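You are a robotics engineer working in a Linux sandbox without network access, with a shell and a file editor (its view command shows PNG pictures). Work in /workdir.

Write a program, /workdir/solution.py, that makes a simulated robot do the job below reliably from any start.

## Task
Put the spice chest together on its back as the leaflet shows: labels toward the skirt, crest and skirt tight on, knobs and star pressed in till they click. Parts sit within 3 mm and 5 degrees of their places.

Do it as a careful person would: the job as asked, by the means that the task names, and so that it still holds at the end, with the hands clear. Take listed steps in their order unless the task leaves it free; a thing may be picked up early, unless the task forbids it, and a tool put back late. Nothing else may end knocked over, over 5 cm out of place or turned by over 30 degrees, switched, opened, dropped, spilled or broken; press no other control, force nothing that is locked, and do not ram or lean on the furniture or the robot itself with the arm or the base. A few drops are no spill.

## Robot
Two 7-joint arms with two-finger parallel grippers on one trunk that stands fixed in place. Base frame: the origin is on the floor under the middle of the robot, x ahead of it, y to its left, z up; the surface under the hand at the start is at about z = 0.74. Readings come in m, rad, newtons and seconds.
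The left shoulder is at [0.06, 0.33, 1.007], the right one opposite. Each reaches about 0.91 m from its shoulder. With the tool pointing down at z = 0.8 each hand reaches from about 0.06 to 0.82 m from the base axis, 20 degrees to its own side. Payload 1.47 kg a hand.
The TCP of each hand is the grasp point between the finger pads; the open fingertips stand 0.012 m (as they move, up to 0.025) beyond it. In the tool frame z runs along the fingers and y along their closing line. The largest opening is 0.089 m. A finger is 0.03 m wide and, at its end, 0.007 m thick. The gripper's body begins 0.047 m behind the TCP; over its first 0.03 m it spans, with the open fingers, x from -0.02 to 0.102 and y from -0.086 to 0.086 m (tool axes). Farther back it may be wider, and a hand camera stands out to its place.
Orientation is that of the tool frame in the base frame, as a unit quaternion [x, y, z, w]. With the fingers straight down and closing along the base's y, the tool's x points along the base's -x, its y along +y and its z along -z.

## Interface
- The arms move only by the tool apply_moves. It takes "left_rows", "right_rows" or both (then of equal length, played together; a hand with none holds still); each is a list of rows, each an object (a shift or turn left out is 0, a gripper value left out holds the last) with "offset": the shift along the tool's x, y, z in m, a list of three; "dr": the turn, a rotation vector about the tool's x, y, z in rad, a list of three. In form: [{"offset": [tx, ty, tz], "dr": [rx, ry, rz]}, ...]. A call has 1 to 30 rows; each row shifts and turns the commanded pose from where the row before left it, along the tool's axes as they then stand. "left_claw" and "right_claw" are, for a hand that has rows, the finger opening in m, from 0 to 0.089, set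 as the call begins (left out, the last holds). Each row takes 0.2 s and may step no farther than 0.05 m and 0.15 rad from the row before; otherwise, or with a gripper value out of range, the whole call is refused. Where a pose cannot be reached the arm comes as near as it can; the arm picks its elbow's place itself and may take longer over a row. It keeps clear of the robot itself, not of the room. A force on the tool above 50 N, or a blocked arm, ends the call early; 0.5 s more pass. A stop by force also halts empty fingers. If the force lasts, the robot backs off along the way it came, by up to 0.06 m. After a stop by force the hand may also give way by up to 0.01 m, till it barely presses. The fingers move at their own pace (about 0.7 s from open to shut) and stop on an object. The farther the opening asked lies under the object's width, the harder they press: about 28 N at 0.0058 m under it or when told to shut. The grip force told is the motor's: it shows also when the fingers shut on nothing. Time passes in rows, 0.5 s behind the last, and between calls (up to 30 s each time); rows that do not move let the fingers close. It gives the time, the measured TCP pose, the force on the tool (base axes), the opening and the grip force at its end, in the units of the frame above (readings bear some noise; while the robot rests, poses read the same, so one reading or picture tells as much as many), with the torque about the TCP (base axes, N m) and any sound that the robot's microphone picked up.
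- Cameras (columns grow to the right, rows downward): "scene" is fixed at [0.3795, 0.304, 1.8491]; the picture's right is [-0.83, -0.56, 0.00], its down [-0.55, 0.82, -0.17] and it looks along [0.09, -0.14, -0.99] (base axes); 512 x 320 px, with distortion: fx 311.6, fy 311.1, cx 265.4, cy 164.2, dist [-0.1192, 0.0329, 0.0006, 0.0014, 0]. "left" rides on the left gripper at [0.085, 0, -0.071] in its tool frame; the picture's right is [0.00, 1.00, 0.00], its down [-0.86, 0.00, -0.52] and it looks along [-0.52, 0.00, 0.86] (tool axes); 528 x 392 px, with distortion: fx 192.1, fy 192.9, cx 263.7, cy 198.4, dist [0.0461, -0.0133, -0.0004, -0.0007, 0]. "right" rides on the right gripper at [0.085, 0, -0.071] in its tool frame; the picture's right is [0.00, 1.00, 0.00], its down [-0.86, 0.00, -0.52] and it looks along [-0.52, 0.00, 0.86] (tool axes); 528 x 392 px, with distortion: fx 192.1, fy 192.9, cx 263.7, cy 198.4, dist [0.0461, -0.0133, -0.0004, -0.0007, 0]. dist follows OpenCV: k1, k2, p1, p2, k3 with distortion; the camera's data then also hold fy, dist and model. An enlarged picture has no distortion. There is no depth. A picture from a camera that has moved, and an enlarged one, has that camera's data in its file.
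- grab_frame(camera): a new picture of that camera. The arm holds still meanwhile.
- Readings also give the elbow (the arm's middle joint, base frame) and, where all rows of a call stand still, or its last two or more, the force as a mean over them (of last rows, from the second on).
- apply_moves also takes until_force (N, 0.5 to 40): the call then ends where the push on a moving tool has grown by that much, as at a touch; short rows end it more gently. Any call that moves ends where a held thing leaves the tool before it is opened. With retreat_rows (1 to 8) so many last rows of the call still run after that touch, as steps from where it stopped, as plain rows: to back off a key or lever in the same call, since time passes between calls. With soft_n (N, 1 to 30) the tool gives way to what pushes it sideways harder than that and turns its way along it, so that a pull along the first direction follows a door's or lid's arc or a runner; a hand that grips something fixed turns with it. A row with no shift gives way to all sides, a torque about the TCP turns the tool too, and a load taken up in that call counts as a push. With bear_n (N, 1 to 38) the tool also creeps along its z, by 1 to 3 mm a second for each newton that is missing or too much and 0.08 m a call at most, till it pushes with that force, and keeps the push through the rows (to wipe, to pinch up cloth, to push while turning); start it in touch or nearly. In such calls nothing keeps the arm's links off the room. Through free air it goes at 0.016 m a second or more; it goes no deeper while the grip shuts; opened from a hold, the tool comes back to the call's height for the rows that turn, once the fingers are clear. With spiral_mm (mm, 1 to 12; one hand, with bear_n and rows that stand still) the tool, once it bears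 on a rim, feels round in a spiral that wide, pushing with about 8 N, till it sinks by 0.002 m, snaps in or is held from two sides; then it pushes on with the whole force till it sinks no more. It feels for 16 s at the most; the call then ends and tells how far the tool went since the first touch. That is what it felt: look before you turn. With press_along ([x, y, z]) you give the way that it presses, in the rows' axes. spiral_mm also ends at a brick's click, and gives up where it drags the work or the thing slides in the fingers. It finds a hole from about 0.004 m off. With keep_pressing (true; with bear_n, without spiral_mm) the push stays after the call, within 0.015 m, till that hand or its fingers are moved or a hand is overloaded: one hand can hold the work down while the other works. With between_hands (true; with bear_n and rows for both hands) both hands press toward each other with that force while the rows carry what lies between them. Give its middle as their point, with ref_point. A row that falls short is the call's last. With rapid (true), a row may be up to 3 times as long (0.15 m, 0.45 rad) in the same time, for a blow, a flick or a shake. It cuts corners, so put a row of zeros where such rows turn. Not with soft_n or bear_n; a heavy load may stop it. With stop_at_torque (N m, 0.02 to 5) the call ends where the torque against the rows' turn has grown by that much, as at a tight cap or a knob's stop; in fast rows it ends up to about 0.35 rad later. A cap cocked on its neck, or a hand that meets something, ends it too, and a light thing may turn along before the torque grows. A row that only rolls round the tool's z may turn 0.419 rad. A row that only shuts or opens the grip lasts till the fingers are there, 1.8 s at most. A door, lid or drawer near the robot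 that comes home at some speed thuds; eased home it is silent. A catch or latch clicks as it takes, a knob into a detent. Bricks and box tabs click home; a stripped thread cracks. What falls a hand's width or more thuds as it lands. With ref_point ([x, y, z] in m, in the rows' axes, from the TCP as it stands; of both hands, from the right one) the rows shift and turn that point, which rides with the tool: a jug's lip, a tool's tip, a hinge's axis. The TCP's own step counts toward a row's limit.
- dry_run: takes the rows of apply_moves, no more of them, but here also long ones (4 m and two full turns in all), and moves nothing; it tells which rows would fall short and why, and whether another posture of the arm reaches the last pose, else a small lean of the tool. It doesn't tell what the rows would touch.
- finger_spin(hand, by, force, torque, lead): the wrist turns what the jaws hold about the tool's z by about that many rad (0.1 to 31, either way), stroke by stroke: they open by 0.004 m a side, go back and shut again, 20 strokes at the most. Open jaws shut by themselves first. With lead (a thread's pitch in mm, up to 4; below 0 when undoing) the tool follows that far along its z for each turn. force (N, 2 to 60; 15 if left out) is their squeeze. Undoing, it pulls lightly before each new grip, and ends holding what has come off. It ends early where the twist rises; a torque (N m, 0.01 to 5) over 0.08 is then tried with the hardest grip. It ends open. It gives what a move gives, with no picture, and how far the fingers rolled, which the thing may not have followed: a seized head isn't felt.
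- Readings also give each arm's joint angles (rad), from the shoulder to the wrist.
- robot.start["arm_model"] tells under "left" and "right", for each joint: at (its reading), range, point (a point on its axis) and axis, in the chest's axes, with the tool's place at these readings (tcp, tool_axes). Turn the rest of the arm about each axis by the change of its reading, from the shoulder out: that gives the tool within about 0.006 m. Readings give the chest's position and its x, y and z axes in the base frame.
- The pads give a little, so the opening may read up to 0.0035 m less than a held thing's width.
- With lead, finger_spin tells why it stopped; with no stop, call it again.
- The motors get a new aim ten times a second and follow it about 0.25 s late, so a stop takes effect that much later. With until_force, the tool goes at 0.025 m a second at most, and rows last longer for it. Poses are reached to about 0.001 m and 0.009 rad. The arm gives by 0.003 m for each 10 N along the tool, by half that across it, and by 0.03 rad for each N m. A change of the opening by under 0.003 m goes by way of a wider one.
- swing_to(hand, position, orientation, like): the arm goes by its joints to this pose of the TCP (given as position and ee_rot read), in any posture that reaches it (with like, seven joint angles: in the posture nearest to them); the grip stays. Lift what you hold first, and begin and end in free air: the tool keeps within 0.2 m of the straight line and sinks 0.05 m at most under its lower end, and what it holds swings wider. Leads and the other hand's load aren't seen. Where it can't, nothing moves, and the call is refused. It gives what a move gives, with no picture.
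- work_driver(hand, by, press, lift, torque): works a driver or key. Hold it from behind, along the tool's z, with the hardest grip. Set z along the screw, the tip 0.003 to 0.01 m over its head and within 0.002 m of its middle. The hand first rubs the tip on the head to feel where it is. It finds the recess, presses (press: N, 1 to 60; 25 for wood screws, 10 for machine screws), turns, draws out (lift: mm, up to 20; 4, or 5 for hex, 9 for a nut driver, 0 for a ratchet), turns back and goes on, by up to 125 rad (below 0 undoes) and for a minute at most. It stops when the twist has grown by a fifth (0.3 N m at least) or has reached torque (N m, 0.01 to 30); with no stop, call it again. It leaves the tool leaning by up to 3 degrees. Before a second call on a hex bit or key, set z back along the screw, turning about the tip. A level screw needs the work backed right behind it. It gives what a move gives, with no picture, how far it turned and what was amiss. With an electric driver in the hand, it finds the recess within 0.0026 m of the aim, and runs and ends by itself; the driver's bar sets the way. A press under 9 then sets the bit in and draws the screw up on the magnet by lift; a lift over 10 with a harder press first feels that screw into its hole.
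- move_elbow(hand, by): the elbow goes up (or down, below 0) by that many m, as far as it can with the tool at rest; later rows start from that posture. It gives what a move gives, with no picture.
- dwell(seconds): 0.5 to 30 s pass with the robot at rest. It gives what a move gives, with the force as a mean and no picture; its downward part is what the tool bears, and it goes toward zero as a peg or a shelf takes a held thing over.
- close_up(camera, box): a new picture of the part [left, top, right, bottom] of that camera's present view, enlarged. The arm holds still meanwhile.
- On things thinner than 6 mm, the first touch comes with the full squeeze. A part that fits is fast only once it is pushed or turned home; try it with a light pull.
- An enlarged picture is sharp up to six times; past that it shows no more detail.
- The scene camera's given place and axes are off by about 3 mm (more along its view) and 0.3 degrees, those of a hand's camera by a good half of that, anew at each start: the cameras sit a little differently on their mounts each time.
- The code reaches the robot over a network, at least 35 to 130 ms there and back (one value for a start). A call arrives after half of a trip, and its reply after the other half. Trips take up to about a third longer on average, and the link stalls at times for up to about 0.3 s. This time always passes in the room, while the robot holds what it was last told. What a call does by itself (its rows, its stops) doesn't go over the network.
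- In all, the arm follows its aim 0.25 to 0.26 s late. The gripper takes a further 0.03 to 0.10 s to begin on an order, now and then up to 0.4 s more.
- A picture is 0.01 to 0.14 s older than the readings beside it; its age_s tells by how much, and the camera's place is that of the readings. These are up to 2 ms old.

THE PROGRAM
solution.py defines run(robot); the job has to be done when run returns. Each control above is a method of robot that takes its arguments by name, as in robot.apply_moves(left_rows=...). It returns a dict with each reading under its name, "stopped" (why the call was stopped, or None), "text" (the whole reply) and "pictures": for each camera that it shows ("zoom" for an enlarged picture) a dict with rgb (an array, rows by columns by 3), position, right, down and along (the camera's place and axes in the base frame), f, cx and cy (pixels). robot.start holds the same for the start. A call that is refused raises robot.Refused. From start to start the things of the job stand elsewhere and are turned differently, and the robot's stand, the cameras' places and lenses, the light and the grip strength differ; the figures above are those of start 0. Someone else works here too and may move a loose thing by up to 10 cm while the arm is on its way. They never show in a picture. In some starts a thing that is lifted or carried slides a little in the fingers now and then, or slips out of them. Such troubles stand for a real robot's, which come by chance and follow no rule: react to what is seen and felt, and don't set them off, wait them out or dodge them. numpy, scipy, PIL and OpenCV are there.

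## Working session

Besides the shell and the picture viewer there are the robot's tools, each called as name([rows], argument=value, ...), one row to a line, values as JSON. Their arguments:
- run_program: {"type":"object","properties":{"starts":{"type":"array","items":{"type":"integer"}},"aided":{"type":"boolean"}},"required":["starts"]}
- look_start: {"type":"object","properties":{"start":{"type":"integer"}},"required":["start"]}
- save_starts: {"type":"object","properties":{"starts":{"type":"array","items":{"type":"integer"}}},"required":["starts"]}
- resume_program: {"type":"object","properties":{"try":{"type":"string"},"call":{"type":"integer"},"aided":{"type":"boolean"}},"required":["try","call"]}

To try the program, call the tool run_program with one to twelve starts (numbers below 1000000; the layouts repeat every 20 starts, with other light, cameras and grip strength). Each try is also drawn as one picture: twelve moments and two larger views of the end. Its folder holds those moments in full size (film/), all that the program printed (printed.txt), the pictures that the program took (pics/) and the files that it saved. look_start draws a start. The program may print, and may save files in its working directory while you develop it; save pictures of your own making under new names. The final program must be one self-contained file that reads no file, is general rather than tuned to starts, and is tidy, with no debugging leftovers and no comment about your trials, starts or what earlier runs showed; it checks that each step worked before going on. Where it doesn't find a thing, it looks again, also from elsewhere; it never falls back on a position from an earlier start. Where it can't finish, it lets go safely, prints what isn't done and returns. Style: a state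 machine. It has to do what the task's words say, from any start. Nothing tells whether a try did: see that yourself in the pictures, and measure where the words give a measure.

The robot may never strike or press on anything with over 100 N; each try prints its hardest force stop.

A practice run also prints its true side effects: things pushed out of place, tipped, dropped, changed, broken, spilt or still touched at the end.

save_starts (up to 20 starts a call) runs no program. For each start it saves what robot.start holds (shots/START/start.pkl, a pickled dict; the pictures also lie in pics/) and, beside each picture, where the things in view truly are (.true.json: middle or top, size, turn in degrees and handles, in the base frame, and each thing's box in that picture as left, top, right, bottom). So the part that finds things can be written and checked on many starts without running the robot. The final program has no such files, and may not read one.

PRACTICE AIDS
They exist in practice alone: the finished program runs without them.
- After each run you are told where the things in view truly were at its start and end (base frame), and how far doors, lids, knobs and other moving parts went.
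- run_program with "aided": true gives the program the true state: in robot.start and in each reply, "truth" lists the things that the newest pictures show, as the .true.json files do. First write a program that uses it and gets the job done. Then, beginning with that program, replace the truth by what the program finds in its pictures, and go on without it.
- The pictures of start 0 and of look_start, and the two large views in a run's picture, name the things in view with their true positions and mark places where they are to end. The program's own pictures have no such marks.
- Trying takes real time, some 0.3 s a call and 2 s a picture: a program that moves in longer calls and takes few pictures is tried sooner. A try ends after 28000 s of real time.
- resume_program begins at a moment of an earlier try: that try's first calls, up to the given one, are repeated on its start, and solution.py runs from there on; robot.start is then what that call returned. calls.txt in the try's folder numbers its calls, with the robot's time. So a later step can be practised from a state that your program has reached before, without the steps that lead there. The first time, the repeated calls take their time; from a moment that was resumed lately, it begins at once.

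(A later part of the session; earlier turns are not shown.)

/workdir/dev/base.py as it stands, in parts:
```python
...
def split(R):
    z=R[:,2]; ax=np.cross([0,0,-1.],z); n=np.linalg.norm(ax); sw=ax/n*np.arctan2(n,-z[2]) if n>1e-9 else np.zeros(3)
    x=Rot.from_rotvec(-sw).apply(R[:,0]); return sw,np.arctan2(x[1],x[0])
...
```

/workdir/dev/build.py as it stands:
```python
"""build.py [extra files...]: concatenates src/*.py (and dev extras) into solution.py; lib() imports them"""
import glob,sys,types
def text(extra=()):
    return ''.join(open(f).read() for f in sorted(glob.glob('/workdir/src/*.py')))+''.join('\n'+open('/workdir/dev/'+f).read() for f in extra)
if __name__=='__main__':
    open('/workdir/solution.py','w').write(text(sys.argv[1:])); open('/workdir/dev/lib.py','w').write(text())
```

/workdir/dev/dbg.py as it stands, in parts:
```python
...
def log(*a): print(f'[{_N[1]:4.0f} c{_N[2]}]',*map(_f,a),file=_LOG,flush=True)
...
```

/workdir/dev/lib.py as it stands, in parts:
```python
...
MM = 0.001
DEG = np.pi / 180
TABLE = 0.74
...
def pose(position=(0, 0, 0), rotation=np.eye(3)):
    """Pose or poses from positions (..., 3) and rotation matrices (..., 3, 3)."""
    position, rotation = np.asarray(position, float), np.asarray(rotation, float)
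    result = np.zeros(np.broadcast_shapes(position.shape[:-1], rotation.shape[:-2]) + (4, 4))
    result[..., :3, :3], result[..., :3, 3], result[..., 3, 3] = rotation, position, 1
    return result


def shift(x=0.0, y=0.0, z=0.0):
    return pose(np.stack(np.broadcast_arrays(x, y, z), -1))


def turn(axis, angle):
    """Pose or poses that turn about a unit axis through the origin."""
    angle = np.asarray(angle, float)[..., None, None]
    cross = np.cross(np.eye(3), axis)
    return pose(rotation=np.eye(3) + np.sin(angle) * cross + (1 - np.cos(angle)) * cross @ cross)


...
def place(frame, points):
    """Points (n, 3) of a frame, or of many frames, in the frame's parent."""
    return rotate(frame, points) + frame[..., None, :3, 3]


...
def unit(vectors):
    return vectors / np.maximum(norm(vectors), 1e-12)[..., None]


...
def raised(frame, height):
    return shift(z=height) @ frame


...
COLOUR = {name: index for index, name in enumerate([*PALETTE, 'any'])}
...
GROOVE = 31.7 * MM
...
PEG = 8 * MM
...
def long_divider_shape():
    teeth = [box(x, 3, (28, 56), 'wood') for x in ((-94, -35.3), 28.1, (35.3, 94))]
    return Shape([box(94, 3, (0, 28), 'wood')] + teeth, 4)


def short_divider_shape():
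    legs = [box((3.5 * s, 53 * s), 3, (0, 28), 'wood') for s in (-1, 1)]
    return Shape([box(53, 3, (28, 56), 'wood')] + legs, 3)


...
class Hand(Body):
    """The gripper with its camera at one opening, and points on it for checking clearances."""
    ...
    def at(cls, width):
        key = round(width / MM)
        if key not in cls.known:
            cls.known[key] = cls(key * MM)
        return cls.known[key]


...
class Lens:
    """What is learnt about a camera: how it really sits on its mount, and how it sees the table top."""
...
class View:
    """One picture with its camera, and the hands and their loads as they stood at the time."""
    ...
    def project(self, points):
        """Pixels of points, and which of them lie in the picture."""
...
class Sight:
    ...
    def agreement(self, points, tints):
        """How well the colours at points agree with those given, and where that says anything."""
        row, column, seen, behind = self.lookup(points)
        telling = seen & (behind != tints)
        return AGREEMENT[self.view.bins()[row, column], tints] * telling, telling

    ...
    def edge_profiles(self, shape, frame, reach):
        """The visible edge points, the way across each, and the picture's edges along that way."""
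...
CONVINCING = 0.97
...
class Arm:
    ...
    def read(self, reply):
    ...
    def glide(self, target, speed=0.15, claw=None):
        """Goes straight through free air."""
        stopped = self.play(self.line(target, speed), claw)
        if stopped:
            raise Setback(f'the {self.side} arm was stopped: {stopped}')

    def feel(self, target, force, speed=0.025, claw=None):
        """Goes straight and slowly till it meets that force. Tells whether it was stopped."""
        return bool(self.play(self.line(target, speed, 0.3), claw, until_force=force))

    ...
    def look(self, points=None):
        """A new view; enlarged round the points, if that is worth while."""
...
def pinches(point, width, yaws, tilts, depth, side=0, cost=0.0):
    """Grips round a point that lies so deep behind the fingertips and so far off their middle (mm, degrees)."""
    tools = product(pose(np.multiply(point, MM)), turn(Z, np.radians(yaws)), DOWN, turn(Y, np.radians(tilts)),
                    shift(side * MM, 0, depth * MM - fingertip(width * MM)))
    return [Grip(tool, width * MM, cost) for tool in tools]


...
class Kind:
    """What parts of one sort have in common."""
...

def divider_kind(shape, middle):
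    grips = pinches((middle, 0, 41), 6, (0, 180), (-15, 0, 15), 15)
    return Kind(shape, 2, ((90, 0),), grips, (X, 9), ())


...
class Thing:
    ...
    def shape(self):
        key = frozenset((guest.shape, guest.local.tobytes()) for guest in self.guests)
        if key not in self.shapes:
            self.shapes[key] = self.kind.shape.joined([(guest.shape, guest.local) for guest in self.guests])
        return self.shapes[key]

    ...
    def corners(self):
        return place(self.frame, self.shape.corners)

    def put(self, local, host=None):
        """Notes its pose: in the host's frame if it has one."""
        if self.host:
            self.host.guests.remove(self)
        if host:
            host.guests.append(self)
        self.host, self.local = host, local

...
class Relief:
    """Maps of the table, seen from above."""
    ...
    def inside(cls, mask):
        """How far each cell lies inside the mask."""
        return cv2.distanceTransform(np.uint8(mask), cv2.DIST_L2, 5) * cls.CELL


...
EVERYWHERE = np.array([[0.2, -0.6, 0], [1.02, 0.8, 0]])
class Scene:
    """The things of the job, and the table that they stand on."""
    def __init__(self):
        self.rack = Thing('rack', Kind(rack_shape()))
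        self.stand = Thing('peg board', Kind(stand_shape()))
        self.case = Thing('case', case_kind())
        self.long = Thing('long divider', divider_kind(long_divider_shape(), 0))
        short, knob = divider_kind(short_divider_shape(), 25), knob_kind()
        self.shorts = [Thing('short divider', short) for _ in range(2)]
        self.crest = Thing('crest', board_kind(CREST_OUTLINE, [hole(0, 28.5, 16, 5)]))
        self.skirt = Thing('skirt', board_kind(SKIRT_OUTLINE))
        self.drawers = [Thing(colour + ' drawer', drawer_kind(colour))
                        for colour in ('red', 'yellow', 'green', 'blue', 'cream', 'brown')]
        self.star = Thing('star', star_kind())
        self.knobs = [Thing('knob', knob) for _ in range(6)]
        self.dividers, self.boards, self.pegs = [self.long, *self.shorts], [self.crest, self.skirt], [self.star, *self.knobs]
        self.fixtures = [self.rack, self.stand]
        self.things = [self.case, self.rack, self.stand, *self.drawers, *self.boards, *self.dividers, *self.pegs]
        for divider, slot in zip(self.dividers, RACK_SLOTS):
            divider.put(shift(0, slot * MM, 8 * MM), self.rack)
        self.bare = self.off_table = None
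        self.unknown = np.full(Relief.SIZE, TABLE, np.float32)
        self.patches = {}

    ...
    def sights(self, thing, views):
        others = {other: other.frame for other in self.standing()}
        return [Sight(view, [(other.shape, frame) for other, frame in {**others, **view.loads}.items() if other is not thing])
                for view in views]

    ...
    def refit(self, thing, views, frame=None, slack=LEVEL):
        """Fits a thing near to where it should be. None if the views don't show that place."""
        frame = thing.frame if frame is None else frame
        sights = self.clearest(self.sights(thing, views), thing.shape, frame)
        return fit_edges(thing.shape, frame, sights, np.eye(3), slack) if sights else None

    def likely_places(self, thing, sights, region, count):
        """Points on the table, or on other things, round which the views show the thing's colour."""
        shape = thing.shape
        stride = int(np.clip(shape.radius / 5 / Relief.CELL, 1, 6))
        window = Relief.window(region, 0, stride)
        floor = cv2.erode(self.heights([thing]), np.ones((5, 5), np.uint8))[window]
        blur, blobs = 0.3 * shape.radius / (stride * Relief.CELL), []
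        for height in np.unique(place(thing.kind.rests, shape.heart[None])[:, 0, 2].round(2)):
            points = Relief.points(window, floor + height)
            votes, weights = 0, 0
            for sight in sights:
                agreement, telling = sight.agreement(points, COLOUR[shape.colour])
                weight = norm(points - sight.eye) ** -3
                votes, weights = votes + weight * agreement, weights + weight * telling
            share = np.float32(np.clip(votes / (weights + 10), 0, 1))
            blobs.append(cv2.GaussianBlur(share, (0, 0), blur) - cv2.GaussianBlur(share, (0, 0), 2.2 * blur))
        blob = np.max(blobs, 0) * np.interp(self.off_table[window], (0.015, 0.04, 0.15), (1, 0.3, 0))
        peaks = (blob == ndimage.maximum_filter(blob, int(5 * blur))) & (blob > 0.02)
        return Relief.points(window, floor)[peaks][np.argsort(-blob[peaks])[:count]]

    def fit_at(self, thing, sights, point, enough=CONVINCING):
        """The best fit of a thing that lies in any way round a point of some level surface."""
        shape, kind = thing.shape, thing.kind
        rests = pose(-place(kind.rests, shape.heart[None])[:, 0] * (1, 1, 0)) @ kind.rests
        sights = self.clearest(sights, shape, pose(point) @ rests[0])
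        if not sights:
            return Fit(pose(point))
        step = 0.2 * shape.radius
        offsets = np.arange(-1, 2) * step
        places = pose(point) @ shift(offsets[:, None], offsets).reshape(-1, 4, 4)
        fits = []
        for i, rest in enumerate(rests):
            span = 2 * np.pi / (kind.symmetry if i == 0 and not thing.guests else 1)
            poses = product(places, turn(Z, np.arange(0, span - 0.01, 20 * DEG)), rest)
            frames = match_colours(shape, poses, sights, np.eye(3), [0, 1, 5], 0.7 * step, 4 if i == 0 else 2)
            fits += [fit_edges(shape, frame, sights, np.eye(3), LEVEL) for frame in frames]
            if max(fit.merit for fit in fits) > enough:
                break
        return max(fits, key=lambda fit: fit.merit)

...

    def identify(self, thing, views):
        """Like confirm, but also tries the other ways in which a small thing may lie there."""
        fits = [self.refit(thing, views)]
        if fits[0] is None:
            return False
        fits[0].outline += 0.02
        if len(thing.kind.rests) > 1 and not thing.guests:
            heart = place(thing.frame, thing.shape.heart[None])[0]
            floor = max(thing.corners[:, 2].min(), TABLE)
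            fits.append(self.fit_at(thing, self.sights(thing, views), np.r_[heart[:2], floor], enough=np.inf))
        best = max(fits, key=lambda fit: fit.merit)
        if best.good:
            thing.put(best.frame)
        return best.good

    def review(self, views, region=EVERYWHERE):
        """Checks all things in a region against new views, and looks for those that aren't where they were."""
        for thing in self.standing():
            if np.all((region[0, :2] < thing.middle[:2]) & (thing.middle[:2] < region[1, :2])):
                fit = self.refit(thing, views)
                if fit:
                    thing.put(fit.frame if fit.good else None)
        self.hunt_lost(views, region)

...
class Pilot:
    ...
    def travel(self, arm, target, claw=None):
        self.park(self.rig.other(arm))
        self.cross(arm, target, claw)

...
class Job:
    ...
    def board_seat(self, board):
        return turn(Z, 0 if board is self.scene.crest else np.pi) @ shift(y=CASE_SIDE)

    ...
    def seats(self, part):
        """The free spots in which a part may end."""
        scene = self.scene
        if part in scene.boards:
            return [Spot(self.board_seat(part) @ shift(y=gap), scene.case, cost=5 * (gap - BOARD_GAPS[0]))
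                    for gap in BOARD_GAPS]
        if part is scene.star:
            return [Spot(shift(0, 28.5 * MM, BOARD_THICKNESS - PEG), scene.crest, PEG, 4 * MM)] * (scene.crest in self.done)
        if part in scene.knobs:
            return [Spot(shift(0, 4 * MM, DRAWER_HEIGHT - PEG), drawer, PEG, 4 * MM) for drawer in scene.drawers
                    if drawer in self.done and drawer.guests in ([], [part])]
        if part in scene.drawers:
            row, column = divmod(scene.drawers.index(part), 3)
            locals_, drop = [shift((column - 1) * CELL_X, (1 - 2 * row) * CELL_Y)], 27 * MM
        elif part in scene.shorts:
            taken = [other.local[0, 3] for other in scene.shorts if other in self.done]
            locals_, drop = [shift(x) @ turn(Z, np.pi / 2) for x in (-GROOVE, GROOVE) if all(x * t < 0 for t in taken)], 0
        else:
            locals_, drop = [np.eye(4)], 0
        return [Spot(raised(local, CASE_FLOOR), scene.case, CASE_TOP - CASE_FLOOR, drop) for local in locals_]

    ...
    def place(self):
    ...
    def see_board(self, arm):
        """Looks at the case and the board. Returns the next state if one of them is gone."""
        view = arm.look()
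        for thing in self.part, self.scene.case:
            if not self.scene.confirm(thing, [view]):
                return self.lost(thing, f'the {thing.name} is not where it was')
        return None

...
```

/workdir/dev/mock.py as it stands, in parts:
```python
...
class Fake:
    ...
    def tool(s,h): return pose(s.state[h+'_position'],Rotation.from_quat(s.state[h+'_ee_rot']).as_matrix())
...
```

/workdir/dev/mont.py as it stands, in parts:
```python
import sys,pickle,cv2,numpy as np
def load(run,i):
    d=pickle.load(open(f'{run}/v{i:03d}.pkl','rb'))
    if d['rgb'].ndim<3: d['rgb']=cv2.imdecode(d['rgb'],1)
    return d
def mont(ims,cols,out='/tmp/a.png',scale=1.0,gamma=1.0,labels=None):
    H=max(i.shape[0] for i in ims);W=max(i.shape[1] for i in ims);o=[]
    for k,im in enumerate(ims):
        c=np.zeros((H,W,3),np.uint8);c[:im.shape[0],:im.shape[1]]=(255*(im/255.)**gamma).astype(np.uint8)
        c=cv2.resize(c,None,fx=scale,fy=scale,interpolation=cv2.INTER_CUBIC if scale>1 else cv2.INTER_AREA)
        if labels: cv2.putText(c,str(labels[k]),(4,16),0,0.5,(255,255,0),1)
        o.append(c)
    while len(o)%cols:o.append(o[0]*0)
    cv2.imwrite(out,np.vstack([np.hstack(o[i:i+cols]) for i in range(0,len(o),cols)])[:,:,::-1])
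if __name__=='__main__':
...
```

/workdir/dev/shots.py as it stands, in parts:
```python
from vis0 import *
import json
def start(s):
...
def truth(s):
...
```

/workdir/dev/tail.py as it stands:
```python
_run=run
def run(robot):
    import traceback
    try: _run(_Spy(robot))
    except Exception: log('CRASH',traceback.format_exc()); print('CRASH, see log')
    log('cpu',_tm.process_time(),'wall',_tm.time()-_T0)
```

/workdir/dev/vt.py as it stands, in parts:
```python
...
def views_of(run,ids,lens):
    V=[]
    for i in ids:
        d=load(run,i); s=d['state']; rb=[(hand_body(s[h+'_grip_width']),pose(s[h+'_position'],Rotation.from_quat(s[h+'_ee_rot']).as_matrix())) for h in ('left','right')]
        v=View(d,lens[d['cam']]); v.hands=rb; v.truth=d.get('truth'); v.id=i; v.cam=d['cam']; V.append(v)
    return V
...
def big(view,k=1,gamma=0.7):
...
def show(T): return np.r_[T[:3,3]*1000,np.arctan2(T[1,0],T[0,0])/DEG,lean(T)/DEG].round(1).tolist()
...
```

```bash
cd /workdir; cut -c1-200 runs/015_start3/log.txt | head -150
```

```text
[   0 c0] SURVEY None
[  38 c24]     found case (607.7 179.0 739.9 41.2 0.0)
[  38 c24]     found rack (660.3 435.0 739.9 -89.9 0.0)
[  38 c24]     found peg board (440.6 -150.6 739.9 0.2 0.0)
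[  38 c24]     found red drawer (724.8 -139.3 740.2 -147.9 0.0)
[  38 c24]     found yellow drawer (821.9 -151.6 740.2 -146.5 0.0)
[  38 c24]     found green drawer (600.1 -9.8 740.3 15.6 0.0)
[  38 c24]     found blue drawer (507.9 -94.8 739.9 -89.8 0.0)
[  38 c24]     found cream drawer (622.7 -235.6 740.2 143.2 0.0)
[  38 c24]     found brown drawer (502.7 -307.2 739.9 176.6 0.0)
[  38 c24]     found crest (448.9 462.1 740.0 -108.0 0.0)
[  38 c24]     found skirt (361.9 163.0 740.0 -107.8 0.0)
[  38 c24]     found star (394.6 -23.8 740.1 36.4 0.0)
[  38 c24]     found knob (720.2 462.3 744.3 -1.8 72.0)
[  38 c24]     found knob (404.7 -283.3 740.0 -16.7 0.0)
[  38 c24]     found knob (516.5 17.3 740.1 -11.4 0.0)
[  38 c24]     found knob (388.8 -204.0 740.0 9.9 0.0)
[  38 c24]     found knob (539.5 -215.4 739.9 -11.6 0.0)
[  38 c24]     found knob (700.2 -64.4 740.1 0.5 0.0)
[  38 c24]     cpu survey 28.08
[  38 c24] APPROACH case
[  71 c28]     fit case v 12 ok 0.86 0.74 (-0.5 0.4 0.4 -0.0 -0.0 0.1)
[  71 c28] GRIP case l tool (569.1 222.2 795.3 41.3 0.0) lift 0.00 open 29.80 cost 0.00 table 
[  74 c29]     . apply l 12   F (0.6 -0.1 -0.1) T (-0.1 0.4 -0.3) w 29.70 off (0.0 -0.4 -0.5)
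[  75 c30]     . apply l 1   F (-0.5 -0.9 0.8) T (1.5 -1.8 -0.9) w 15.20 off (0.1 -0.4 0.5)
[  76 c31] CARRY case
[  79 c33]     hand case v 13 ok 0.86 0.66 (0.1 0.2 -0.8 0.5 -0.1 -0.0) lean 0.53
[  79 c33] PLACE case l tool (450.2 151.8 795.7 90.0 0.5) lift 0.00 open 21.80 cost 0.00 table GOAL
[  82 c34]     . apply l 7 stopped in row 7 (left hand): the force on the tool changed by as much  F (1.2 0.1 -2.8) T (-0.3 2.4 0.2) w 14.90 off (0.5 -0.4 0.4)
[  84 c37]     fit case v 14 ok 0.82 0.79 (-0.1 -0.6 0.3 -0.0 0.0 -0.1)
[  84 c37] APPROACH long divider
[  88 c40]     fit rack v 15 ok 0.78 0.52 (0.7 -0.1 -0.1 -0.0 -0.0 -0.1)
[  88 c40]     fit long divider v 15 ok 0.93 0.56 (-0.6 0.1 -0.0 0.0 0.0 0.0)
[  88 c40] GRIP long divider l tool (704.2 435.0 798.4 90.0 0.0) lift 0.00 open 21.00 cost 0.00 table 
[  91 c41]     . apply l 13   F (-0.5 0.3 0.5) T (0.1 0.2 0.4) w 21.80 off (0.9 -0.1 -0.5)
[  92 c42]     . apply l 1   F (-1.3 0.1 0.1) T (0.2 0.7 0.5) w 5.70 off (0.4 0.0 -0.7)
[  93 c43] CARRY long divider
[  96 c46]     hand long divider v 16 ok 0.95 0.55 (-0.2 0.1 0.9 -0.0 -0.6 -0.0) lean 0.58
[  96 c47]     fit case v 17 ok 0.82 0.74 (0.2 0.0 -0.0 0.0 -0.0 0.0)
[  96 c47] PLACE long divider l tool (508.8 152.4 795.4 90.0 0.6) lift 0.00 open 13.00 cost 0.01 case GOAL
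[  99 c48]     . apply l 7   F (0.0 -0.1 -0.6) T (-0.2 0.1 -0.2) w 5.70 off (0.6 -0.7 58.0)
[ 104 c49]     . apply l 24   F (-0.9 0.3 -0.6) T (0.2 0.7 0.0) w 5.70 off (-0.9 -0.3 49.0)
[ 105 c50]     . apply l 3   F (-0.1 0.3 0.5) T (-0.1 -0.1 0.1) w 5.70 off (-0.1 -0.3 43.6)
[ 105 c51]     fit case v 18 ok 0.85 0.75 (-0.4 0.2 -0.1 0.0 -0.0 -0.1)
[ 105 c51]     hand long divider v 18 ok 0.93 0.68 (1.0 0.0 0.6 -0.0 -0.1 -0.0) lean 0.22
[ 108 c52]     . apply l 9   F (-0.8 -1.0 2.4) T (0.8 0.3 0.1) w 5.70 off (-0.6 0.1 0.0)
[ 110 c55]     fit case v 19 ok 0.85 0.75 (-0.6 -0.5 -0.1 0.0 -0.0 -0.1)
[ 110 c55]     fit long divider v 19 ok 0.89 0.31 (0.7 0.1 -0.0 0.0 -0.1 0.0)
[ 110 c55] APPROACH short divider
[ 115 c58]     fit rack v 20 ok 0.69 0.83 (-0.3 0.3 0.0 0.0 -0.0 0.1)
[ 115 c58]     fit short divider v 20 ok 0.95 0.40 (0.1 -0.2 -0.0 -0.0 0.0 -0.1)
[ 115 c58] GRIP short divider l tool (616.2 409.4 798.5 90.0 0.0) lift 0.00 open 21.00 cost 0.00 table 
[ 118 c59]     . apply l 13   F (0.5 0.2 0.0) T (0.0 0.0 -0.1) w 21.00 off (0.3 0.3 -0.7)
[ 120 c60]     . apply l 1   F (0.3 -0.3 -0.3) T (-0.1 0.0 0.0) w 6.20 off (0.3 0.2 -0.7)
[ 121 c61] CARRY short divider
[ 127 c64]     hand short divider v 21 ok 0.97 0.52 (-0.0 -0.1 -0.0 0.0 -0.3 -0.0) lean 0.48
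[ 127 c65]     fit case v 22 ok 0.86 0.79 (0.2 0.2 -0.1 -0.0 -0.0 -0.1)
[ 127 c65] CARRY short divider
[ 129 c67]     hand short divider v 23 ok 0.97 0.53 (-0.0 -0.0 -0.1 0.0 -0.1 -0.0) lean 0.49
[ 129 c68]     fit case v 24 ok 0.83 0.85 (-0.1 0.2 0.1 -0.0 -0.0 -0.0)
[ 129 c68] PLACE short divider l tool (533.8 120.4 796.1 179.8 0.4) lift 0.00 open 13.00 cost 0.12 case GOAL
[ 132 c69]     . apply l 7   F (-0.5 -0.4 1.0) T (0.1 -0.1 0.0) w 6.20 off (-0.2 0.1 56.9)
[ 137 c70]     . apply l 24   F (-0.6 0.2 -0.8) T (-0.2 0.2 -0.1) w 6.20 off (-0.2 -0.6 50.2)
[ 139 c71]     . apply l 3   F (-0.2 -2.6 0.3) T (-0.5 -0.3 0.4) w 6.20 off (-0.4 0.3 44.2)
[ 139 c72]     fit case v 25 ok 0.87 0.82 (0.2 -0.5 -0.2 -0.0 -0.0 0.1)
[ 139 c72]     hand short divider v 25 ok 0.96 0.62 (-0.1 -0.0 0.4 0.0 0.3 0.1) lean 0.21
[ 142 c73]     . apply l 9 stopped in row 9 (left hand): the force on the tool changed by as much  F (-0.7 -0.8 0.7) T (-0.2 -0.3 0.0) w 6.20 off (0.1 0.2 -0.3)
[ 144 c76]     fit case v 26 ok 0.86 0.81 (-0.0 -0.1 0.1 -0.0 0.0 0.2)
[ 144 c76]     fit short divider v 26 ok 0.87 0.88 (-0.4 -0.1 0.7 0.1 -0.0 -0.0)
[ 144 c76] APPROACH short divider
[ 151 c79]     fit rack v 27 ok 0.62 0.79 (-0.0 -0.1 0.1 0.0 0.0 -0.0)
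[ 151 c79]     fit short divider v 27 ok 0.90 0.67 (-0.1 -0.0 -0.0 0.0 -0.0 0.0)
[ 151 c79] GRIP short divider l tool (660.3 409.8 798.7 90.1 0.0) lift 0.00 open 21.00 cost 0.12 table 
[ 154 c80]     . apply l 12   F (1.5 -0.8 -0.7) T (0.0 0.0 -0.1) w 21.00 off (1.0 -1.2 -0.5)
[ 155 c81]     . apply l 1   F (-1.8 0.9 0.6) T (-0.5 0.4 -0.6) w 5.90 off (0.5 -1.2 -0.9)
[ 156 c82] CARRY short divider
[ 159 c85]     hand short divider v 28 ok 0.88 0.69 (12.2 -0.2 -17.9 0.1 -18.5 0.3) lean 18.60
[ 159 c86]     fit case v 29 ok 0.85 0.60 (-0.7 -0.1 -0.2 0.0 0.0 0.0)
[ 159 c86] CARRY short divider
[ 165 c90]     hand short divider v 30 ok 0.79 0.56 (0.4 0.1 -0.7 -0.1 1.4 -0.1) lean 1.52
[ 165 c91]     fit rack v 31 ok 0.86 0.91 (-0.2 0.3 0.1 0.0 -0.0 -0.0)
[ 165 c91] CARRY short divider
[ 168 c93]     hand short divider v 32 ok 0.90 0.77 (-0.2 -0.1 -0.1 0.1 0.5 0.0) lean 0.80
[ 168 c94]     fit case v 33 ok 0.82 0.73 (0.3 0.1 -0.0 0.0 0.0 -0.0)
[ 168 c94] PLACE short divider l tool (476.1 184.0 807.5 -0.3 16.5) lift 0.00 open 13.00 cost 0.15 case GOAL
[ 170 c95]     . apply l 7   F (-0.4 0.6 -0.2) T (0.2 0.0 0.4) w 5.90 off (-0.4 0.1 57.4)
[ 175 c96]     . apply l 24   F (-0.4 -0.2 0.9) T (-0.3 0.3 0.0) w 5.90 off (0.9 -0.4 49.8)
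[ 177 c97]     . apply l 3   F (-1.3 0.3 0.0) T (0.3 -0.5 -0.1) w 5.90 off (-0.4 -0.6 42.7)
[ 177 c98]     fit case v 34 ok 0.83 0.63 (-0.1 -0.2 0.1 0.0 -0.0 0.0)
[ 177 c98]     hand short divider v 34 ok 0.77 0.92 (0.3 0.0 0.0 0.0 -0.1 0.2) lean 0.23
[ 178 c99]     . apply l 9 stopped in row 2 (left hand): the force on the tool changed by as much  F (-0.3 0.1 -0.7) T (-0.1 -0.2 0.0) w 5.90 off (-0.4 -1.2 41.9)
[ 183 c100]     . apply l 24   F (0.4 -0.6 2.4) T (-0.3 -1.9 0.3) w 5.90 off (-0.2 -1.0 41.0)
[ 184 c101]     . apply l 8 stopped in row 3 (left hand): the force on the tool changed by as much  F (0.2 0.5 0.3) T (0.5 0.2 0.1) w 5.90 off (0.6 -1.0 39.3)
[ 190 c102]     . apply l 24   F (0.0 -0.9 0.6) T (-0.2 0.1 -0.5) w 5.90 off (-0.6 0.3 36.7)
[ 191 c103]     . apply l 8 stopped in row 2 (left hand): the force on the tool changed by as much  F (0.6 0.5 0.2) T (-0.1 -0.3 0.4) w 5.90 off (-0.3 -0.1 36.0)
[ 191 c103] SETBACK short divider : it does not go in
[ 191 c103] RECOVER short divider
[ 192 c104] CARRY short divider
[ 193 c106]     hand short divider v 35 ok 0.82 0.72 (-0.5 -0.0 0.0 0.0 2.2 -0.0) lean 2.14
[ 193 c107]     fit case v 36 ok 0.84 0.74 (-0.1 1.0 -0.1 0.0 -0.0 -0.3)
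[ 193 c107] PLACE short divider l tool (479.0 184.2 808.5 -0.6 14.3) lift 0.00 open 13.00 cost 0.15 case GOAL
[ 195 c108]     . apply l 7   F (-1.3 0.2 -0.9) T (0.1 -0.1 -0.3) w 5.90 off (-0.6 0.3 57.3)
[ 201 c109]     . apply l 24   F (-0.1 -0.4 -0.5) T (-0.1 0.0 -0.2) w 5.90 off (-1.2 1.1 49.4)
[ 202 c110]     . apply l 3   F (0.4 -0.7 0.0) T (-0.2 0.2 0.0) w 5.90 off (-0.1 0.5 41.9)
[ 202 c111]     fit case v 37 ok 0.82 0.62 (0.2 -0.4 0.1 0.0 -0.0 0.0)
[ 202 c111]     hand short divider v 37 ok 0.75 0.92 (-0.2 -0.1 0.3 0.1 0.7 0.1) lean 1.06
[ 203 c112]     . apply l 10 stopped in row 3 (left hand): the force on the tool changed by as much  F (0.5 0.2 -0.6) T (-0.2 0.0 -0.1) w 5.90 off (1.3 0.0 35.8)
[ 209 c113]     . apply l 24   F (0.9 -1.1 0.0) T (-0.1 0.1 -0.1) w 5.90 off (-1.5 0.0 34.9)
[ 210 c114]     . apply l 7 stopped in row 2 (left hand): the force on the tool changed by as much  F (0.3 -0.9 0.0) T (0.2 0.3 -0.3) w 5.90 off (-0.8 0.3 34.6)
[ 215 c115]     . apply l 24   F (-3.3 0.4 3.5) T (-0.3 -1.5 0.2) w 5.90 off (-1.7 -0.3 32.2)
[ 216 c116]     . apply l 7 stopped in row 4 (left hand): the force on the tool changed by as much  F (-0.1 -0.7 -1.8) T (-0.1 -0.2 0.2) w 5.90 off (-1.6 -0.2 26.2)
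[ 216 c116] SETBACK short divider : it does not go in
[ 216 c116] RECOVER short divider
[ 217 c117] CARRY short divider
[ 218 c119]     hand short divider v 38 ok 0.92 0.77 (-13.8 0.1 7.1 0.1 22.2 -0.2) lean 21.94
[ 218 c120]     fit case v 39 ok 0.84 0.70 (-0.1 2.6 0.0 0.0 -0.0 -0.2)
[ 218 c120] CARRY short divider
[ 220 c122]     hand short divider v 40 ok 0.93 0.61 (-1.1 0.0 1.2 -0.0 -1.0 -0.0) lean 0.95
[ 220 c123]     fit case v 41 ok 0.82 0.67 (0.0 0.3 -0.1 0.0 -0.0 0.1)
[ 220 c123] PLACE short divider l tool (490.1 184.1 812.4 -0.5 6.8) lift 0.00 open 13.00 cost 0.16 case GOAL
[ 223 c124]     . apply l 7   F (0.0 0.6 -1.0) T (-0.1 0.1 -0.1) w 5.90 off (0.4 1.4 57.0)
[ 228 c125]     . apply l 24   F (0.4 0.2 -0.9) T (-0.1 -0.1 0.0) w 5.90 off (0.2 0.8 50.6)
[ 229 c126]     . apply l 3 stopped in row 3 (left hand): the force on the tool changed by as much  F (-0.7 0.2 -0.3) T (0.0 0.0 0.1) w 5.90 off (-0.2 0.6 48.0)
[ 229 c127]     fit case v 42 ok 0.77 0.59 (-0.1 0.7 0.1 0.0 -0.0 -0.3)
[ 229 c127]     hand short divider v 42 ok 0.89 0.91 (0.2 -0.2 -0.2 0.1 0.1 -0.0) lean 0.59
[ 231 c128]     . apply l 10 stopped in row 2 (left hand): the force on the tool changed by as much  F (0.3 0.2 -0.1) T (0.1 -0.1 0.0) w 5.90 off (0.3 0.3 47.0)
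[ 236 c129]     . apply l 24   F (-0.2 0.5 0.1) T (0.0 -0.3 0.1) w 5.90 off (-0.7 -0.3 44.4)
[ 238 c130]     . apply l 9   F (0.1 -0.5 -0.1) T (0.1 -0.2 -0.6) w 5.90 off (-0.6 1.1 -0.6)
[ 240 c133]     fit case v 43 ok 0.79 0.56 (-0.7 0.9 -0.2 0.0 -0.0 0.0)
[ 240 c133]     fit short divider v 43 ok 0.89 0.95 (-0.4 0.0 0.6 -0.0 0.1 0.1)
[ 240 c133] APPROACH skirt
[ 244 c136]     fit skirt v 44 BAD 0.41 0.30 (0.4 -1.4 -0.0 0.0 -0.0 0.4)
[ 244 c136] SETBACK skirt : it is not where it was
[ 244 c136] SEARCH skirt
[ 253 c141]     fit case v 46 ok 0.70 0.77 (0.1 -0.9 0.2 -0.0 0.0 -0.4)
[ 253 c141]     fit knob v 46 ok 0.83 0.83 (1.2 -0.1 -0.0 0.0 0.0 -0.1)
[ 253 c141]     found skirt (358.5 151.2 740.0 -107.6 0.0)
[ 253 c141] APPROACH skirt
[ 262 c145]     fit skirt v 47 ok 0.67 0.49 (1.3 -0.9 0.1 -0.0 0.0 -0.1)
[ 262 c145] GRIP skirt l tool (373.3 145.1 768.5 72.3 0.0) lift 0.00 open 48.80 cost 0.03 table 
[ 264 c146]     . apply l 8   F (0.4 -0.1 0.3) T (0.1 -0.2 -0.2) w 48.90 off (0.4 0.9 0.4)
[ 266 c147]     . apply l 1   F (0.2 0.3 1.0) T (0.3 0.1 0.1) w 33.80 off (0.3 0.9 0.4)
[ 267 c148] CARRY skirt
[ 271 c152]     hand skirt v 48 ok 0.78 0.47 (-0.8 0.4 1.2 0.0 0.5 0.0) lean 0.36
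[ 271 c153]     fit case v 49 ok 0.84 0.77 (-0.5 0.5 0.1 -0.0 0.0 0.2)
[ 271 c153] PLACE skirt l tool (645.0 151.7 767.4 89.3 0.5) lift 0.00 open 40.80 cost 0.05 case GOAL
[ 274 c154]     . apply l 7 stopped in row 7 (left hand): the force on the tool changed by as much  F (0.8 0.4 0.8) T (0.6 0.3 0.2) w 33.80 off (-0.2 -0.6 1.3)
[ 276 c157]     fit case v 50 ok 0.86 0.78 (0.3 0.1 -0.2 0.0 -0.0 0.0)
[ 276 c157]     fit skirt v 50 ok 0.75 0.91 (0.0 -0.2 0.1 0.0 0.0 0.4)
[ 276 c157] PUSH skirt
```

```bash
cd /workdir && cut -c1-170 runs/015_start3/log.txt | sed -n '151,185p'; grep -E "SETBACK|CRASH|cpu" runs/015_start3/log.txt | tail -22 | cut -c1-150
```

```text
[ 281 c159]     . apply l 1   F (0.3 -0.1 -0.2) T (0.2 0.3 -0.1) w 0.00 off (42.0 -1.0 41.8)
[ 281 c160]     fit skirt v 51 ok 0.88 0.81 (0.3 0.2 0.0 -0.0 0.0 -0.5)
[ 281 c160]     fit case v 51 UNSEEN
[ 281 c160] SETBACK skirt : the case is not where it was
[ 281 c160] SEARCH skirt
[ 287 c164]     fit green drawer v 53 ok 0.73 0.79 (0.2 -0.3 0.1 0.0 0.0 -0.2)
[ 287 c164]     fit skirt v 53 ok 0.78 0.94 (-0.1 0.2 0.1 0.0 0.0 0.2)
[ 287 c164]     fit knob v 53 ok 0.85 0.79 (-1.6 -0.0 0.0 -0.0 0.0 -0.3)
[ 287 c164]     found case None
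[ 287 c164] SURVEY skirt
[ 323 c187]     fit knob v 64 UNSEEN
[ 323 c187]     found case None
[ 323 c187]     cpu survey 11.30
[ 323 c187] SETBACK None : the case or the long divider is not to be seen
[ 323 c187] SURVEY None
[ 371 c211]     fit knob v 75 UNSEEN
[ 371 c211]     found case (513.8 153.2 740.0 -90.7 0.0)
[ 371 c211] PUSH skirt
[ 381 c214]     . apply l 1   F (-0.4 -0.2 0.5) T (0.2 -0.1 0.1) w 0.00 off (41.1 -0.6 41.7)
[ 381 c215]     fit skirt v 76 ok 0.87 0.79 (0.3 0.4 -0.1 -0.0 0.0 -0.4)
[ 381 c215]     fit case v 76 UNSEEN
[ 381 c215] SETBACK skirt : the case is not where it was
[ 381 c215] SEARCH skirt
[ 387 c219]     fit green drawer v 78 ok 0.73 0.78 (-0.3 0.6 0.2 0.0 0.0 -0.5)
[ 387 c219]     fit skirt v 78 ok 0.79 0.94 (-0.3 -0.8 0.1 -0.0 0.0 0.1)
[ 387 c219]     fit knob v 78 ok 0.79 0.72 (-0.6 0.2 0.2 -0.0 0.0 -0.7)
[ 387 c219]     found case None
[ 387 c219] SURVEY skirt
[ 421 c242]     fit knob v 89 UNSEEN
[ 421 c242]     fit knob v 89 BAD 0.78 0.19 (-0.6 0.0 0.0 -0.0 0.0 0.0)
[ 421 c242]     found case None
[ 421 c242]     found knob (361.1 -141.8 740.1 33.2 0.0)
[ 421 c242]     cpu survey 16.94
[ 421 c242] SETBACK None : the case or the long divider is not to be seen
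[ 421 c242] SURVEY None
[ 191 c103] SETBACK short divider : it does not go in
[ 216 c116] SETBACK short divider : it does not go in
[ 244 c136] SETBACK skirt : it is not where it was
[ 281 c160] SETBACK skirt : the case is not where it was
[ 323 c187]     cpu survey 11.30
[ 323 c187] SETBACK None : the case or the long divider is not to be seen
[ 381 c215] SETBACK skirt : the case is not where it was
[ 421 c242]     cpu survey 16.94
[ 421 c242] SETBACK None : the case or the long divider is not to be seen
[ 484 c268]     cpu survey 19.50
[ 484 c268] SETBACK None : the case or the long divider is not to be seen
[ 552 c296]     cpu survey 12.54
[ 552 c296] SETBACK None : the case or the long divider is not to be seen
[ 602 c320]     cpu survey 13.13
[ 602 c320] SETBACK None : the case or the long divider is not to be seen
[ 653 c344]     cpu survey 13.22
[ 671 c348] SETBACK skirt : the case is not where it was
[ 722 c376]     cpu survey 9.19
[ 722 c376] SETBACK None : the case or the long divider is not to be seen
[ 767 c400]     cpu survey 15.46
[ 767 c400] SETBACK None : the case or the long divider is not to be seen
[ 785 c401] cpu 170.09 wall 997.46
```

```bash
cd /workdir && cat >> dev/vt.py <<'EOF'

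def replay(run,ids):
    """Scene as believed at the last of these views, and the views"""
    run=glob.glob(f'/workdir/runs/{run}')[0] if not run.startswith('/') else run
    S=Scene(); d=pickle.load(open(run+'/scene1.pkl','rb')); S.bare,S.unknown=d['bare'],d['unknown']; S.off_table=Relief.inside(Relief.inside(~S.bare)>.03)
    V=[]
    for i in ids:
        d=load(run,i); v=View(d,Lens(*d['lens'])); s=d['state']; v.id=i; v.truth=d['truth']
        v.tools={h:pose(s[h+'_position'],Rotation.from_quat(s[h+'_ee_rot']).as_matrix()) for h in('left','right')}; v.tool=v.tools[d['cam']]
        v.hands=[(Hand.at(s[h+'_grip_width']),v.tools[h]) for h in('left','right')]; V.append(v)
        v.loads={t:l for t,(l,h,held) in zip(S.things,d['things']) if held}
    for t,(l,h,held) in zip(S.things,d['things']): t.put(l,None if h is None else S.things[h]); t.held=held
    return S,V
def overlay(S,v,k=1,only=None,gamma=.7):
    im=big(v,k,gamma)
    for t in only or [t for t in S.things if t.host is None and t.frame is not None]:
        p=S.sights(t,[v])[0].edge_profiles(t.shape,t.frame,.002)
        if p is not None:
            for (u,w),o in zip(v.project(p[1])[0],p[5]): cv2.circle(im,(int((u*k+(k-1)/2)*16),int((w*k+(k-1)/2)*16)),12,(255,0,0) if o else (0,255,255),-1,cv2.LINE_AA,4)
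    return im
EOF
cat > dev/ov.py <<'EOF'
"""ov.py RUN ids cols scale [raw]: views with the believed scene drawn in"""
from vt import *
import sys
ims=[];ids=[int(a) for a in sys.argv[2].split(',')]
for i in ids:
    S,(v,)=replay(sys.argv[1],[i]); ims.append(big(v) if len(sys.argv)>5 else overlay(S,v))
mont(ims,int(sys.argv[3]),scale=float(sys.argv[4]),labels=ids)
EOF
cd dev && python ov.py 015_start3 28,44,50,51,52,53 3 0.9
```

```text
(no output)
```

View /tmp/a.png

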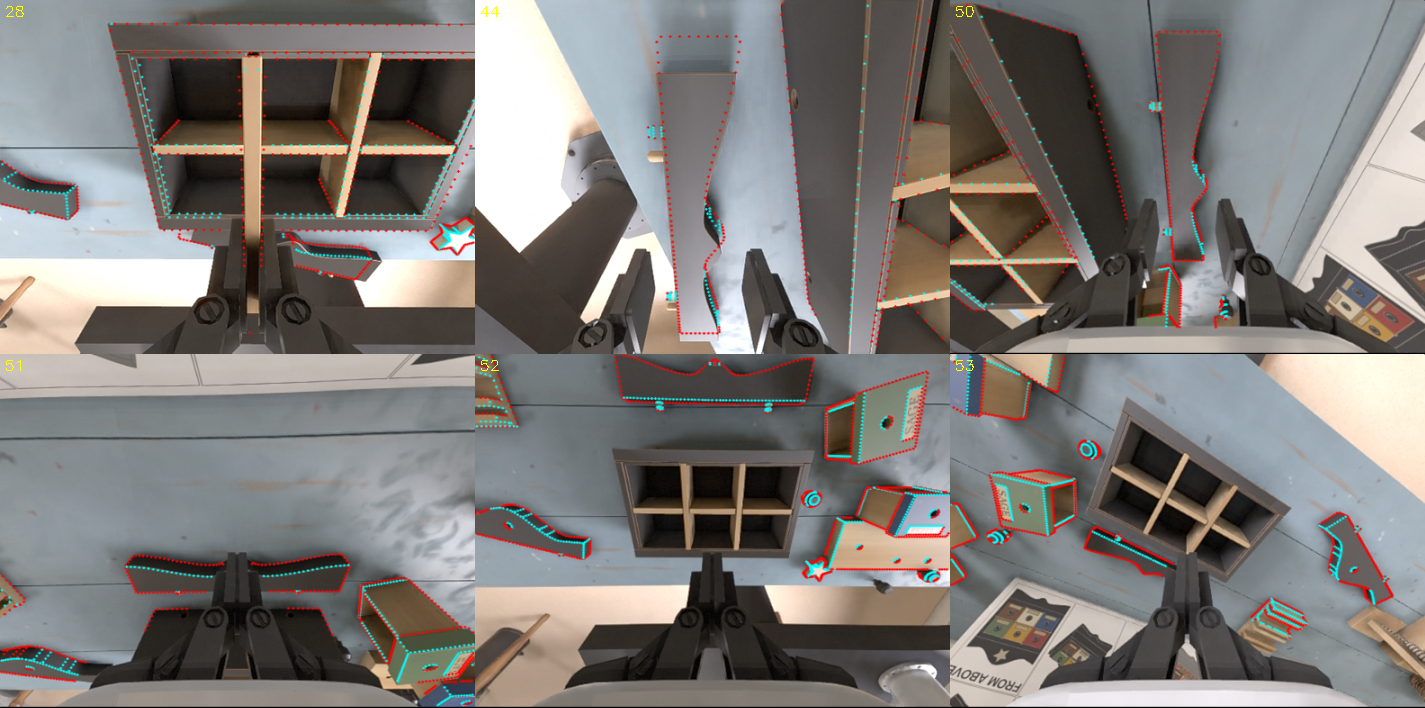

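```bash
cd /workdir/dev && cat > t4.py <<'EOF'
from vt import *
for ids in ([52,53],list(range(54,65)),list(range(79,90))):
    S,V=replay('015_start3',ids); th=S.case; th.put(None); true=shift(.513,.153,TABLE)@turn(Z,89*DEG)
    sights=S.sights(th,V); t0=time.process_time()
    P=S.likely_places(th,sights,EVERYWHERE,8); print((P[:,:2]*1000).round().tolist())
    for p in [*P[:3],true[:3,3]]:
        f=S.fit_at(th,sights,p); print('  ',show(f.frame),round(f.outline,2),round(f.colour,2))
    f=S.refit(th,V,true); print(show(f.frame),f.outline,f.colour,time.process_time()-t0)
EOF
OMP_NUM_THREADS=1 python t4.py
```

```text
[[560.0, 48.0], [488.0, 264.0], [824.0, 24.0], [332.0, 72.0], [1016.0, -36.0], [548.0, 636.0], [236.0, -132.0]]
   [512.9, 77.9, 740.0, -90.5, 0.0] 0.45 0.05
   [514.2, 227.9, 739.9, -90.4, 0.0] 0.41 -0.11
   [858.7, 64.4, 740.0, 90.5, 0.0] 0.53 0.02
   [513.5, 153.3, 739.9, -90.6, 0.0] 0.81 0.69
[513.5, 153.3, 739.9, 89.4, 0.0] 0.805606455391621 0.6134908906244955 3.1250477109999997
[[572.0, 72.0], [464.0, 228.0], [572.0, 216.0], [824.0, 312.0], [812.0, 12.0], [212.0, 204.0], [1016.0, -300.0], [536.0, -228.0]]
   [514.0, 146.2, 740.2, -90.6, 0.0] 0.52 0.52
   [520.7, 181.0, 740.0, -82.9, 0.0] 0.31 0.11
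   [513.7, 153.0, 739.9, -90.7, 0.0] 0.76 0.65
   [514.0, 153.2, 740.1, -90.8, 0.0] 0.74 0.74
[514.0, 153.3, 740.2, 89.3, 0.0] 0.7409485994784601 0.6835686021943925 4.020431354000001
[[572.0, 84.0], [560.0, 240.0], [812.0, 24.0], [824.0, 312.0], [1016.0, -300.0], [584.0, 672.0], [212.0, 144.0], [1016.0, 660.0]]
   [513.7, 132.2, 739.8, -90.8, 0.0] 0.45 0.34
   [514.2, 167.4, 740.0, -90.4, 0.0] 0.51 0.27
   [867.9, 38.2, 739.9, 78.9, 0.0] 0.33 -0.21
   [514.1, 153.0, 739.9, 89.3, 0.0] 0.78 0.7
[513.8, 153.1, 740.1, 89.3, 0.0] 0.73739723949793 0.7552233014207983 4.436646765000001
```

```bash
cd /workdir && cat > dev/rep.py <<'EOF'
def edit(name):
    import glob
    return Ed(glob.glob(f'/workdir/src/{name}*.py')[0])
class Ed:
    def __init__(s,p): s.p=p; s.s=open(p).read()
    def __enter__(s): return s
    def __exit__(s,t,*a):
        if t is None: open(s.p,'w').write(s.s)
    def __call__(s,a,b):
        assert s.s.count(a)==1,(s.s.count(a),a); s.s=s.s.replace(a,b)
    def between(s,a,z,b):
        i=s.s.index(a); j=s.s.index(z,i) if z else len(s.s); s.s=s.s[:i]+b+s.s[j:]
EOF
cd dev && python - <<'EOF'
from rep import edit
with edit('60') as r:
    r('''        blur, blobs = 0.3 * shape.radius / (stride * Relief.CELL), []
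''','''        tints = {COLOUR[piece.shape.colour] for piece in [thing, *thing.guests]}
        blur, blobs = 0.3 * shape.radius / (stride * Relief.CELL), []
''')
    r('''                agreement, telling = sight.agreement(points, COLOUR[shape.colour])
''','''                agreement, telling = np.max([sight.agreement(points, tint) for tint in tints], 0)
''')
    r("offsets = np.arange(-1, 2) * step","offsets = np.arange(-2, 3) * step")
    r.between('''    def identify(self''','''    def review(''','''    def identify(self, thing, views):
        """Like confirm, but also tries the other ways in which the thing may lie about there."""
        best = self.refit(thing, views)
        if best is None:
            return False
        if best.merit < CONVINCING or (thing.kind.tumbles and not thing.guests):
            heart = place(thing.frame, thing.shape.heart[None])[0]
            floor = max(thing.corners[:, 2].min(), TABLE)
            other = self.fit_at(thing, self.sights(thing, views), np.r_[heart[:2], floor], enough=np.inf)
            if other.merit > best.merit + 0.02:
                best = other
        if best.good:
            thing.put(best.frame)
        return best.good

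''')
with edit('55') as r:
    r('''def divider_kind(shape, middle):
    grips = pinches((middle, 0, 41), 6, (0, 180), (-15, 0, 15), 15)
    return Kind(shape, 2, ((90, 0),), grips, (X, 9), ())
''','''def divider_kind(shape):
    return Kind(shape, 2, ((90, 0),), pinches((0, 0, 46), 6, (0, 180), (-15, 0, 15), 9), (X, 9), ())
''')
with edit('60') as r:
    r("divider_kind(long_divider_shape(), 0)","divider_kind(long_divider_shape())")
    r("divider_kind(short_divider_shape(), 25)","divider_kind(short_divider_shape())")
with edit('80') as r:
    r('''            locals_, drop = [shift(x) @ turn(Z, np.pi / 2) for x in (-GROOVE, GROOVE) if all(x * t < 0 for t in taken)], 0
''','''            locals_ = [shift(x) @ turn(Z, np.pi / 2) for x in (-GROOVE, GROOVE) if all(x * t < 0 for t in taken)]
            drop = 27 * MM
''')
EOF
python build.py; OMP_NUM_THREADS=1 python t4.py
```

```text
[[524.0, 72.0], [512.0, 240.0], [308.0, -156.0], [548.0, 612.0], [824.0, 12.0], [1016.0, -36.0], [332.0, 72.0]]
   [513.5, 153.3, 739.9, 89.4, 0.0] 0.81 0.61
   [513.5, 153.3, 739.9, -90.6, 0.0] 0.81 0.69
   [306.2, -177.4, 740.0, 163.2, 0.0] 0.27 0.25
   [513.5, 153.3, 739.9, -90.6, 0.0] 0.81 0.69
[513.5, 153.3, 739.9, 89.4, 0.0] 0.805606455391621 0.6134908906244955 3.0854309150000003
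[[500.0, 96.0], [536.0, 684.0], [824.0, 300.0], [824.0, 12.0], [500.0, -276.0], [212.0, 204.0], [1016.0, -300.0], [1016.0, 600.0]]
   [514.0, 153.3, 740.2, -90.7, 0.0] 0.74 0.68
   [536.2, 727.8, 740.0, -102.8, 0.0] 0.32 -0.26
   [889.0, 252.3, 740.0, -95.7, 0.0] 0.29 -0.25
   [514.0, 153.2, 740.1, -90.8, 0.0] 0.74 0.74
[514.0, 153.3, 740.2, 89.3, 0.0] 0.7409485994784601 0.6835686021943925 4.47383782
[[512.0, 108.0], [512.0, 216.0], [464.0, 720.0], [824.0, 24.0], [824.0, 312.0], [500.0, -300.0], [1016.0, -300.0], [236.0, -204.0]]
   [513.8, 153.1, 740.1, 89.3, 0.0] 0.74 0.75
   [513.9, 152.9, 740.0, 89.4, 0.0] 0.79 0.71
   [538.8, 749.1, 740.0, -105.7, 0.0] 0.3 -0.38
   [514.1, 153.0, 739.9, 89.3, 0.0] 0.78 0.7
[513.8, 153.1, 740.1, 89.3, 0.0] 0.73739723949793 0.7552233014207983 3.7934905380000004
```

```bash
cd /workdir/dev && python - <<'EOF'
from rep import edit
with edit('55') as r:
    r('''def divider_kind(shape):
    return Kind(shape, 2, ((90, 0),), pinches((0, 0, 46), 6, (0, 180), (-15, 0, 15), 9), (X, 9), ())
''','''def divider_kind(shape, depth):
    grips = pinches((0, 0, 56 - depth / 2), 6, (0, 180), (-15, 0, 15), depth / 2)
    return Kind(shape, 2, ((90, 0),), grips, (X, 9), ())
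''')
with edit('60') as r:
    r("divider_kind(long_divider_shape())","divider_kind(long_divider_shape(), 30)")
    r("divider_kind(short_divider_shape())","divider_kind(short_divider_shape(), 21)")
with edit('80') as r:
    r('''        self.pilot.travel(arm, way[0], 0)
        if state := self.see_board(arm):
            return state
''','''        if state := self.see_board(arm, way[0]):
            return state
''')
    r('''        if arm.feel(way[:2], 5) and''','''        self.pilot.travel(arm, way[0])
        if arm.feel(way[1], 5) and''')
    r('''        back = pose(8 * MM * unit(way[1, :3, 3] - way[2, :3, 3])) @ arm.aim
        arm.glide([back, raised(back, 0.07)], 0.06)
''','''        back = pose(8 * MM * unit(way[1, :3, 3] - way[2, :3, 3])) @ arm.aim
        arm.glide([back, raised(back, 0.03)], 0.06)
''')
    r('''        if state := self.see_board(arm):
            return state
        along, gap, angle''','''        if state := self.see_board(arm, way[0]):
            return state
        along, gap, angle''')
    r('''    def see_board(self, arm):
        """Looks at the case and the board. Returns the next state if one of them is gone."""
        view = arm.look()
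        for thing in self.part, self.scene.case:
''','''    def see_board(self, arm, tool):
        """Looks at case and board from over their joint. Returns the next state if one of them is gone."""
        case, board = self.scene.case, self.part
        over_joint = place(case.frame @ self.board_seat(board), np.array([[0, 0.01, 0.145]]))[0]
        self.pilot.travel(arm, pose(over_joint, tool[:3, :3]), 0)
        view = arm.look(np.r_[case.corners, board.corners])
        for thing in case, board:
''')
    r('''            arm.feel(end, 5, 0.025 if spot.depth > PEG else 0.008)
''','''            arm.feel(end, 9 if snug else 5, 0.025 if spot.depth > PEG else 0.008)
''')
EOF
cat > summ.py <<'EOF'
"""summ.py NNN: setbacks and ends of the tries of a run"""
import glob,sys,re
for d in sorted(glob.glob(f'/workdir/runs/{sys.argv[1]}_*'),key=lambda d:int(d.split('start')[1])):
    L=open(d+'/log.txt').read().splitlines(); print('==',d.split('/')[-1],L[-1][:60],open(d+'/printed.txt').read().strip()[-90:])
    for i,l in enumerate(L):
        if 'SETBACK' in l: print(f'  {i+1}:',l.replace('SETBACK ','')[:150])
        if 'CRASH' in l: print('\n'.join(L[i:i+40][-9:-1]))
EOF
cd .. && python dev/build.py dbg.py tail.py && cd dev && timeout 300 python -u mock.py 3 | cut -c1-300
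```

```text
The spice chest is put together.
3 time 684 calls 310 pics 126 cpu {'CHOOSE': 6, 'APPROACH': 6, 'CARRY': 7, 'PLACE': 2, 'PUSH': 3, 'PRESS': 5}
   case:l long:l short:l^22 short:l^22 skirt:l crest:l green:l^1 blue:l^0 <15>red:r15^16 cream:r^1 <30>yellow:r30^20 brown:r^12 star:l knob:r <15>knob:r15 knob:r <15>knob:r15 <15>knob:r15 <15>knob:r15
```

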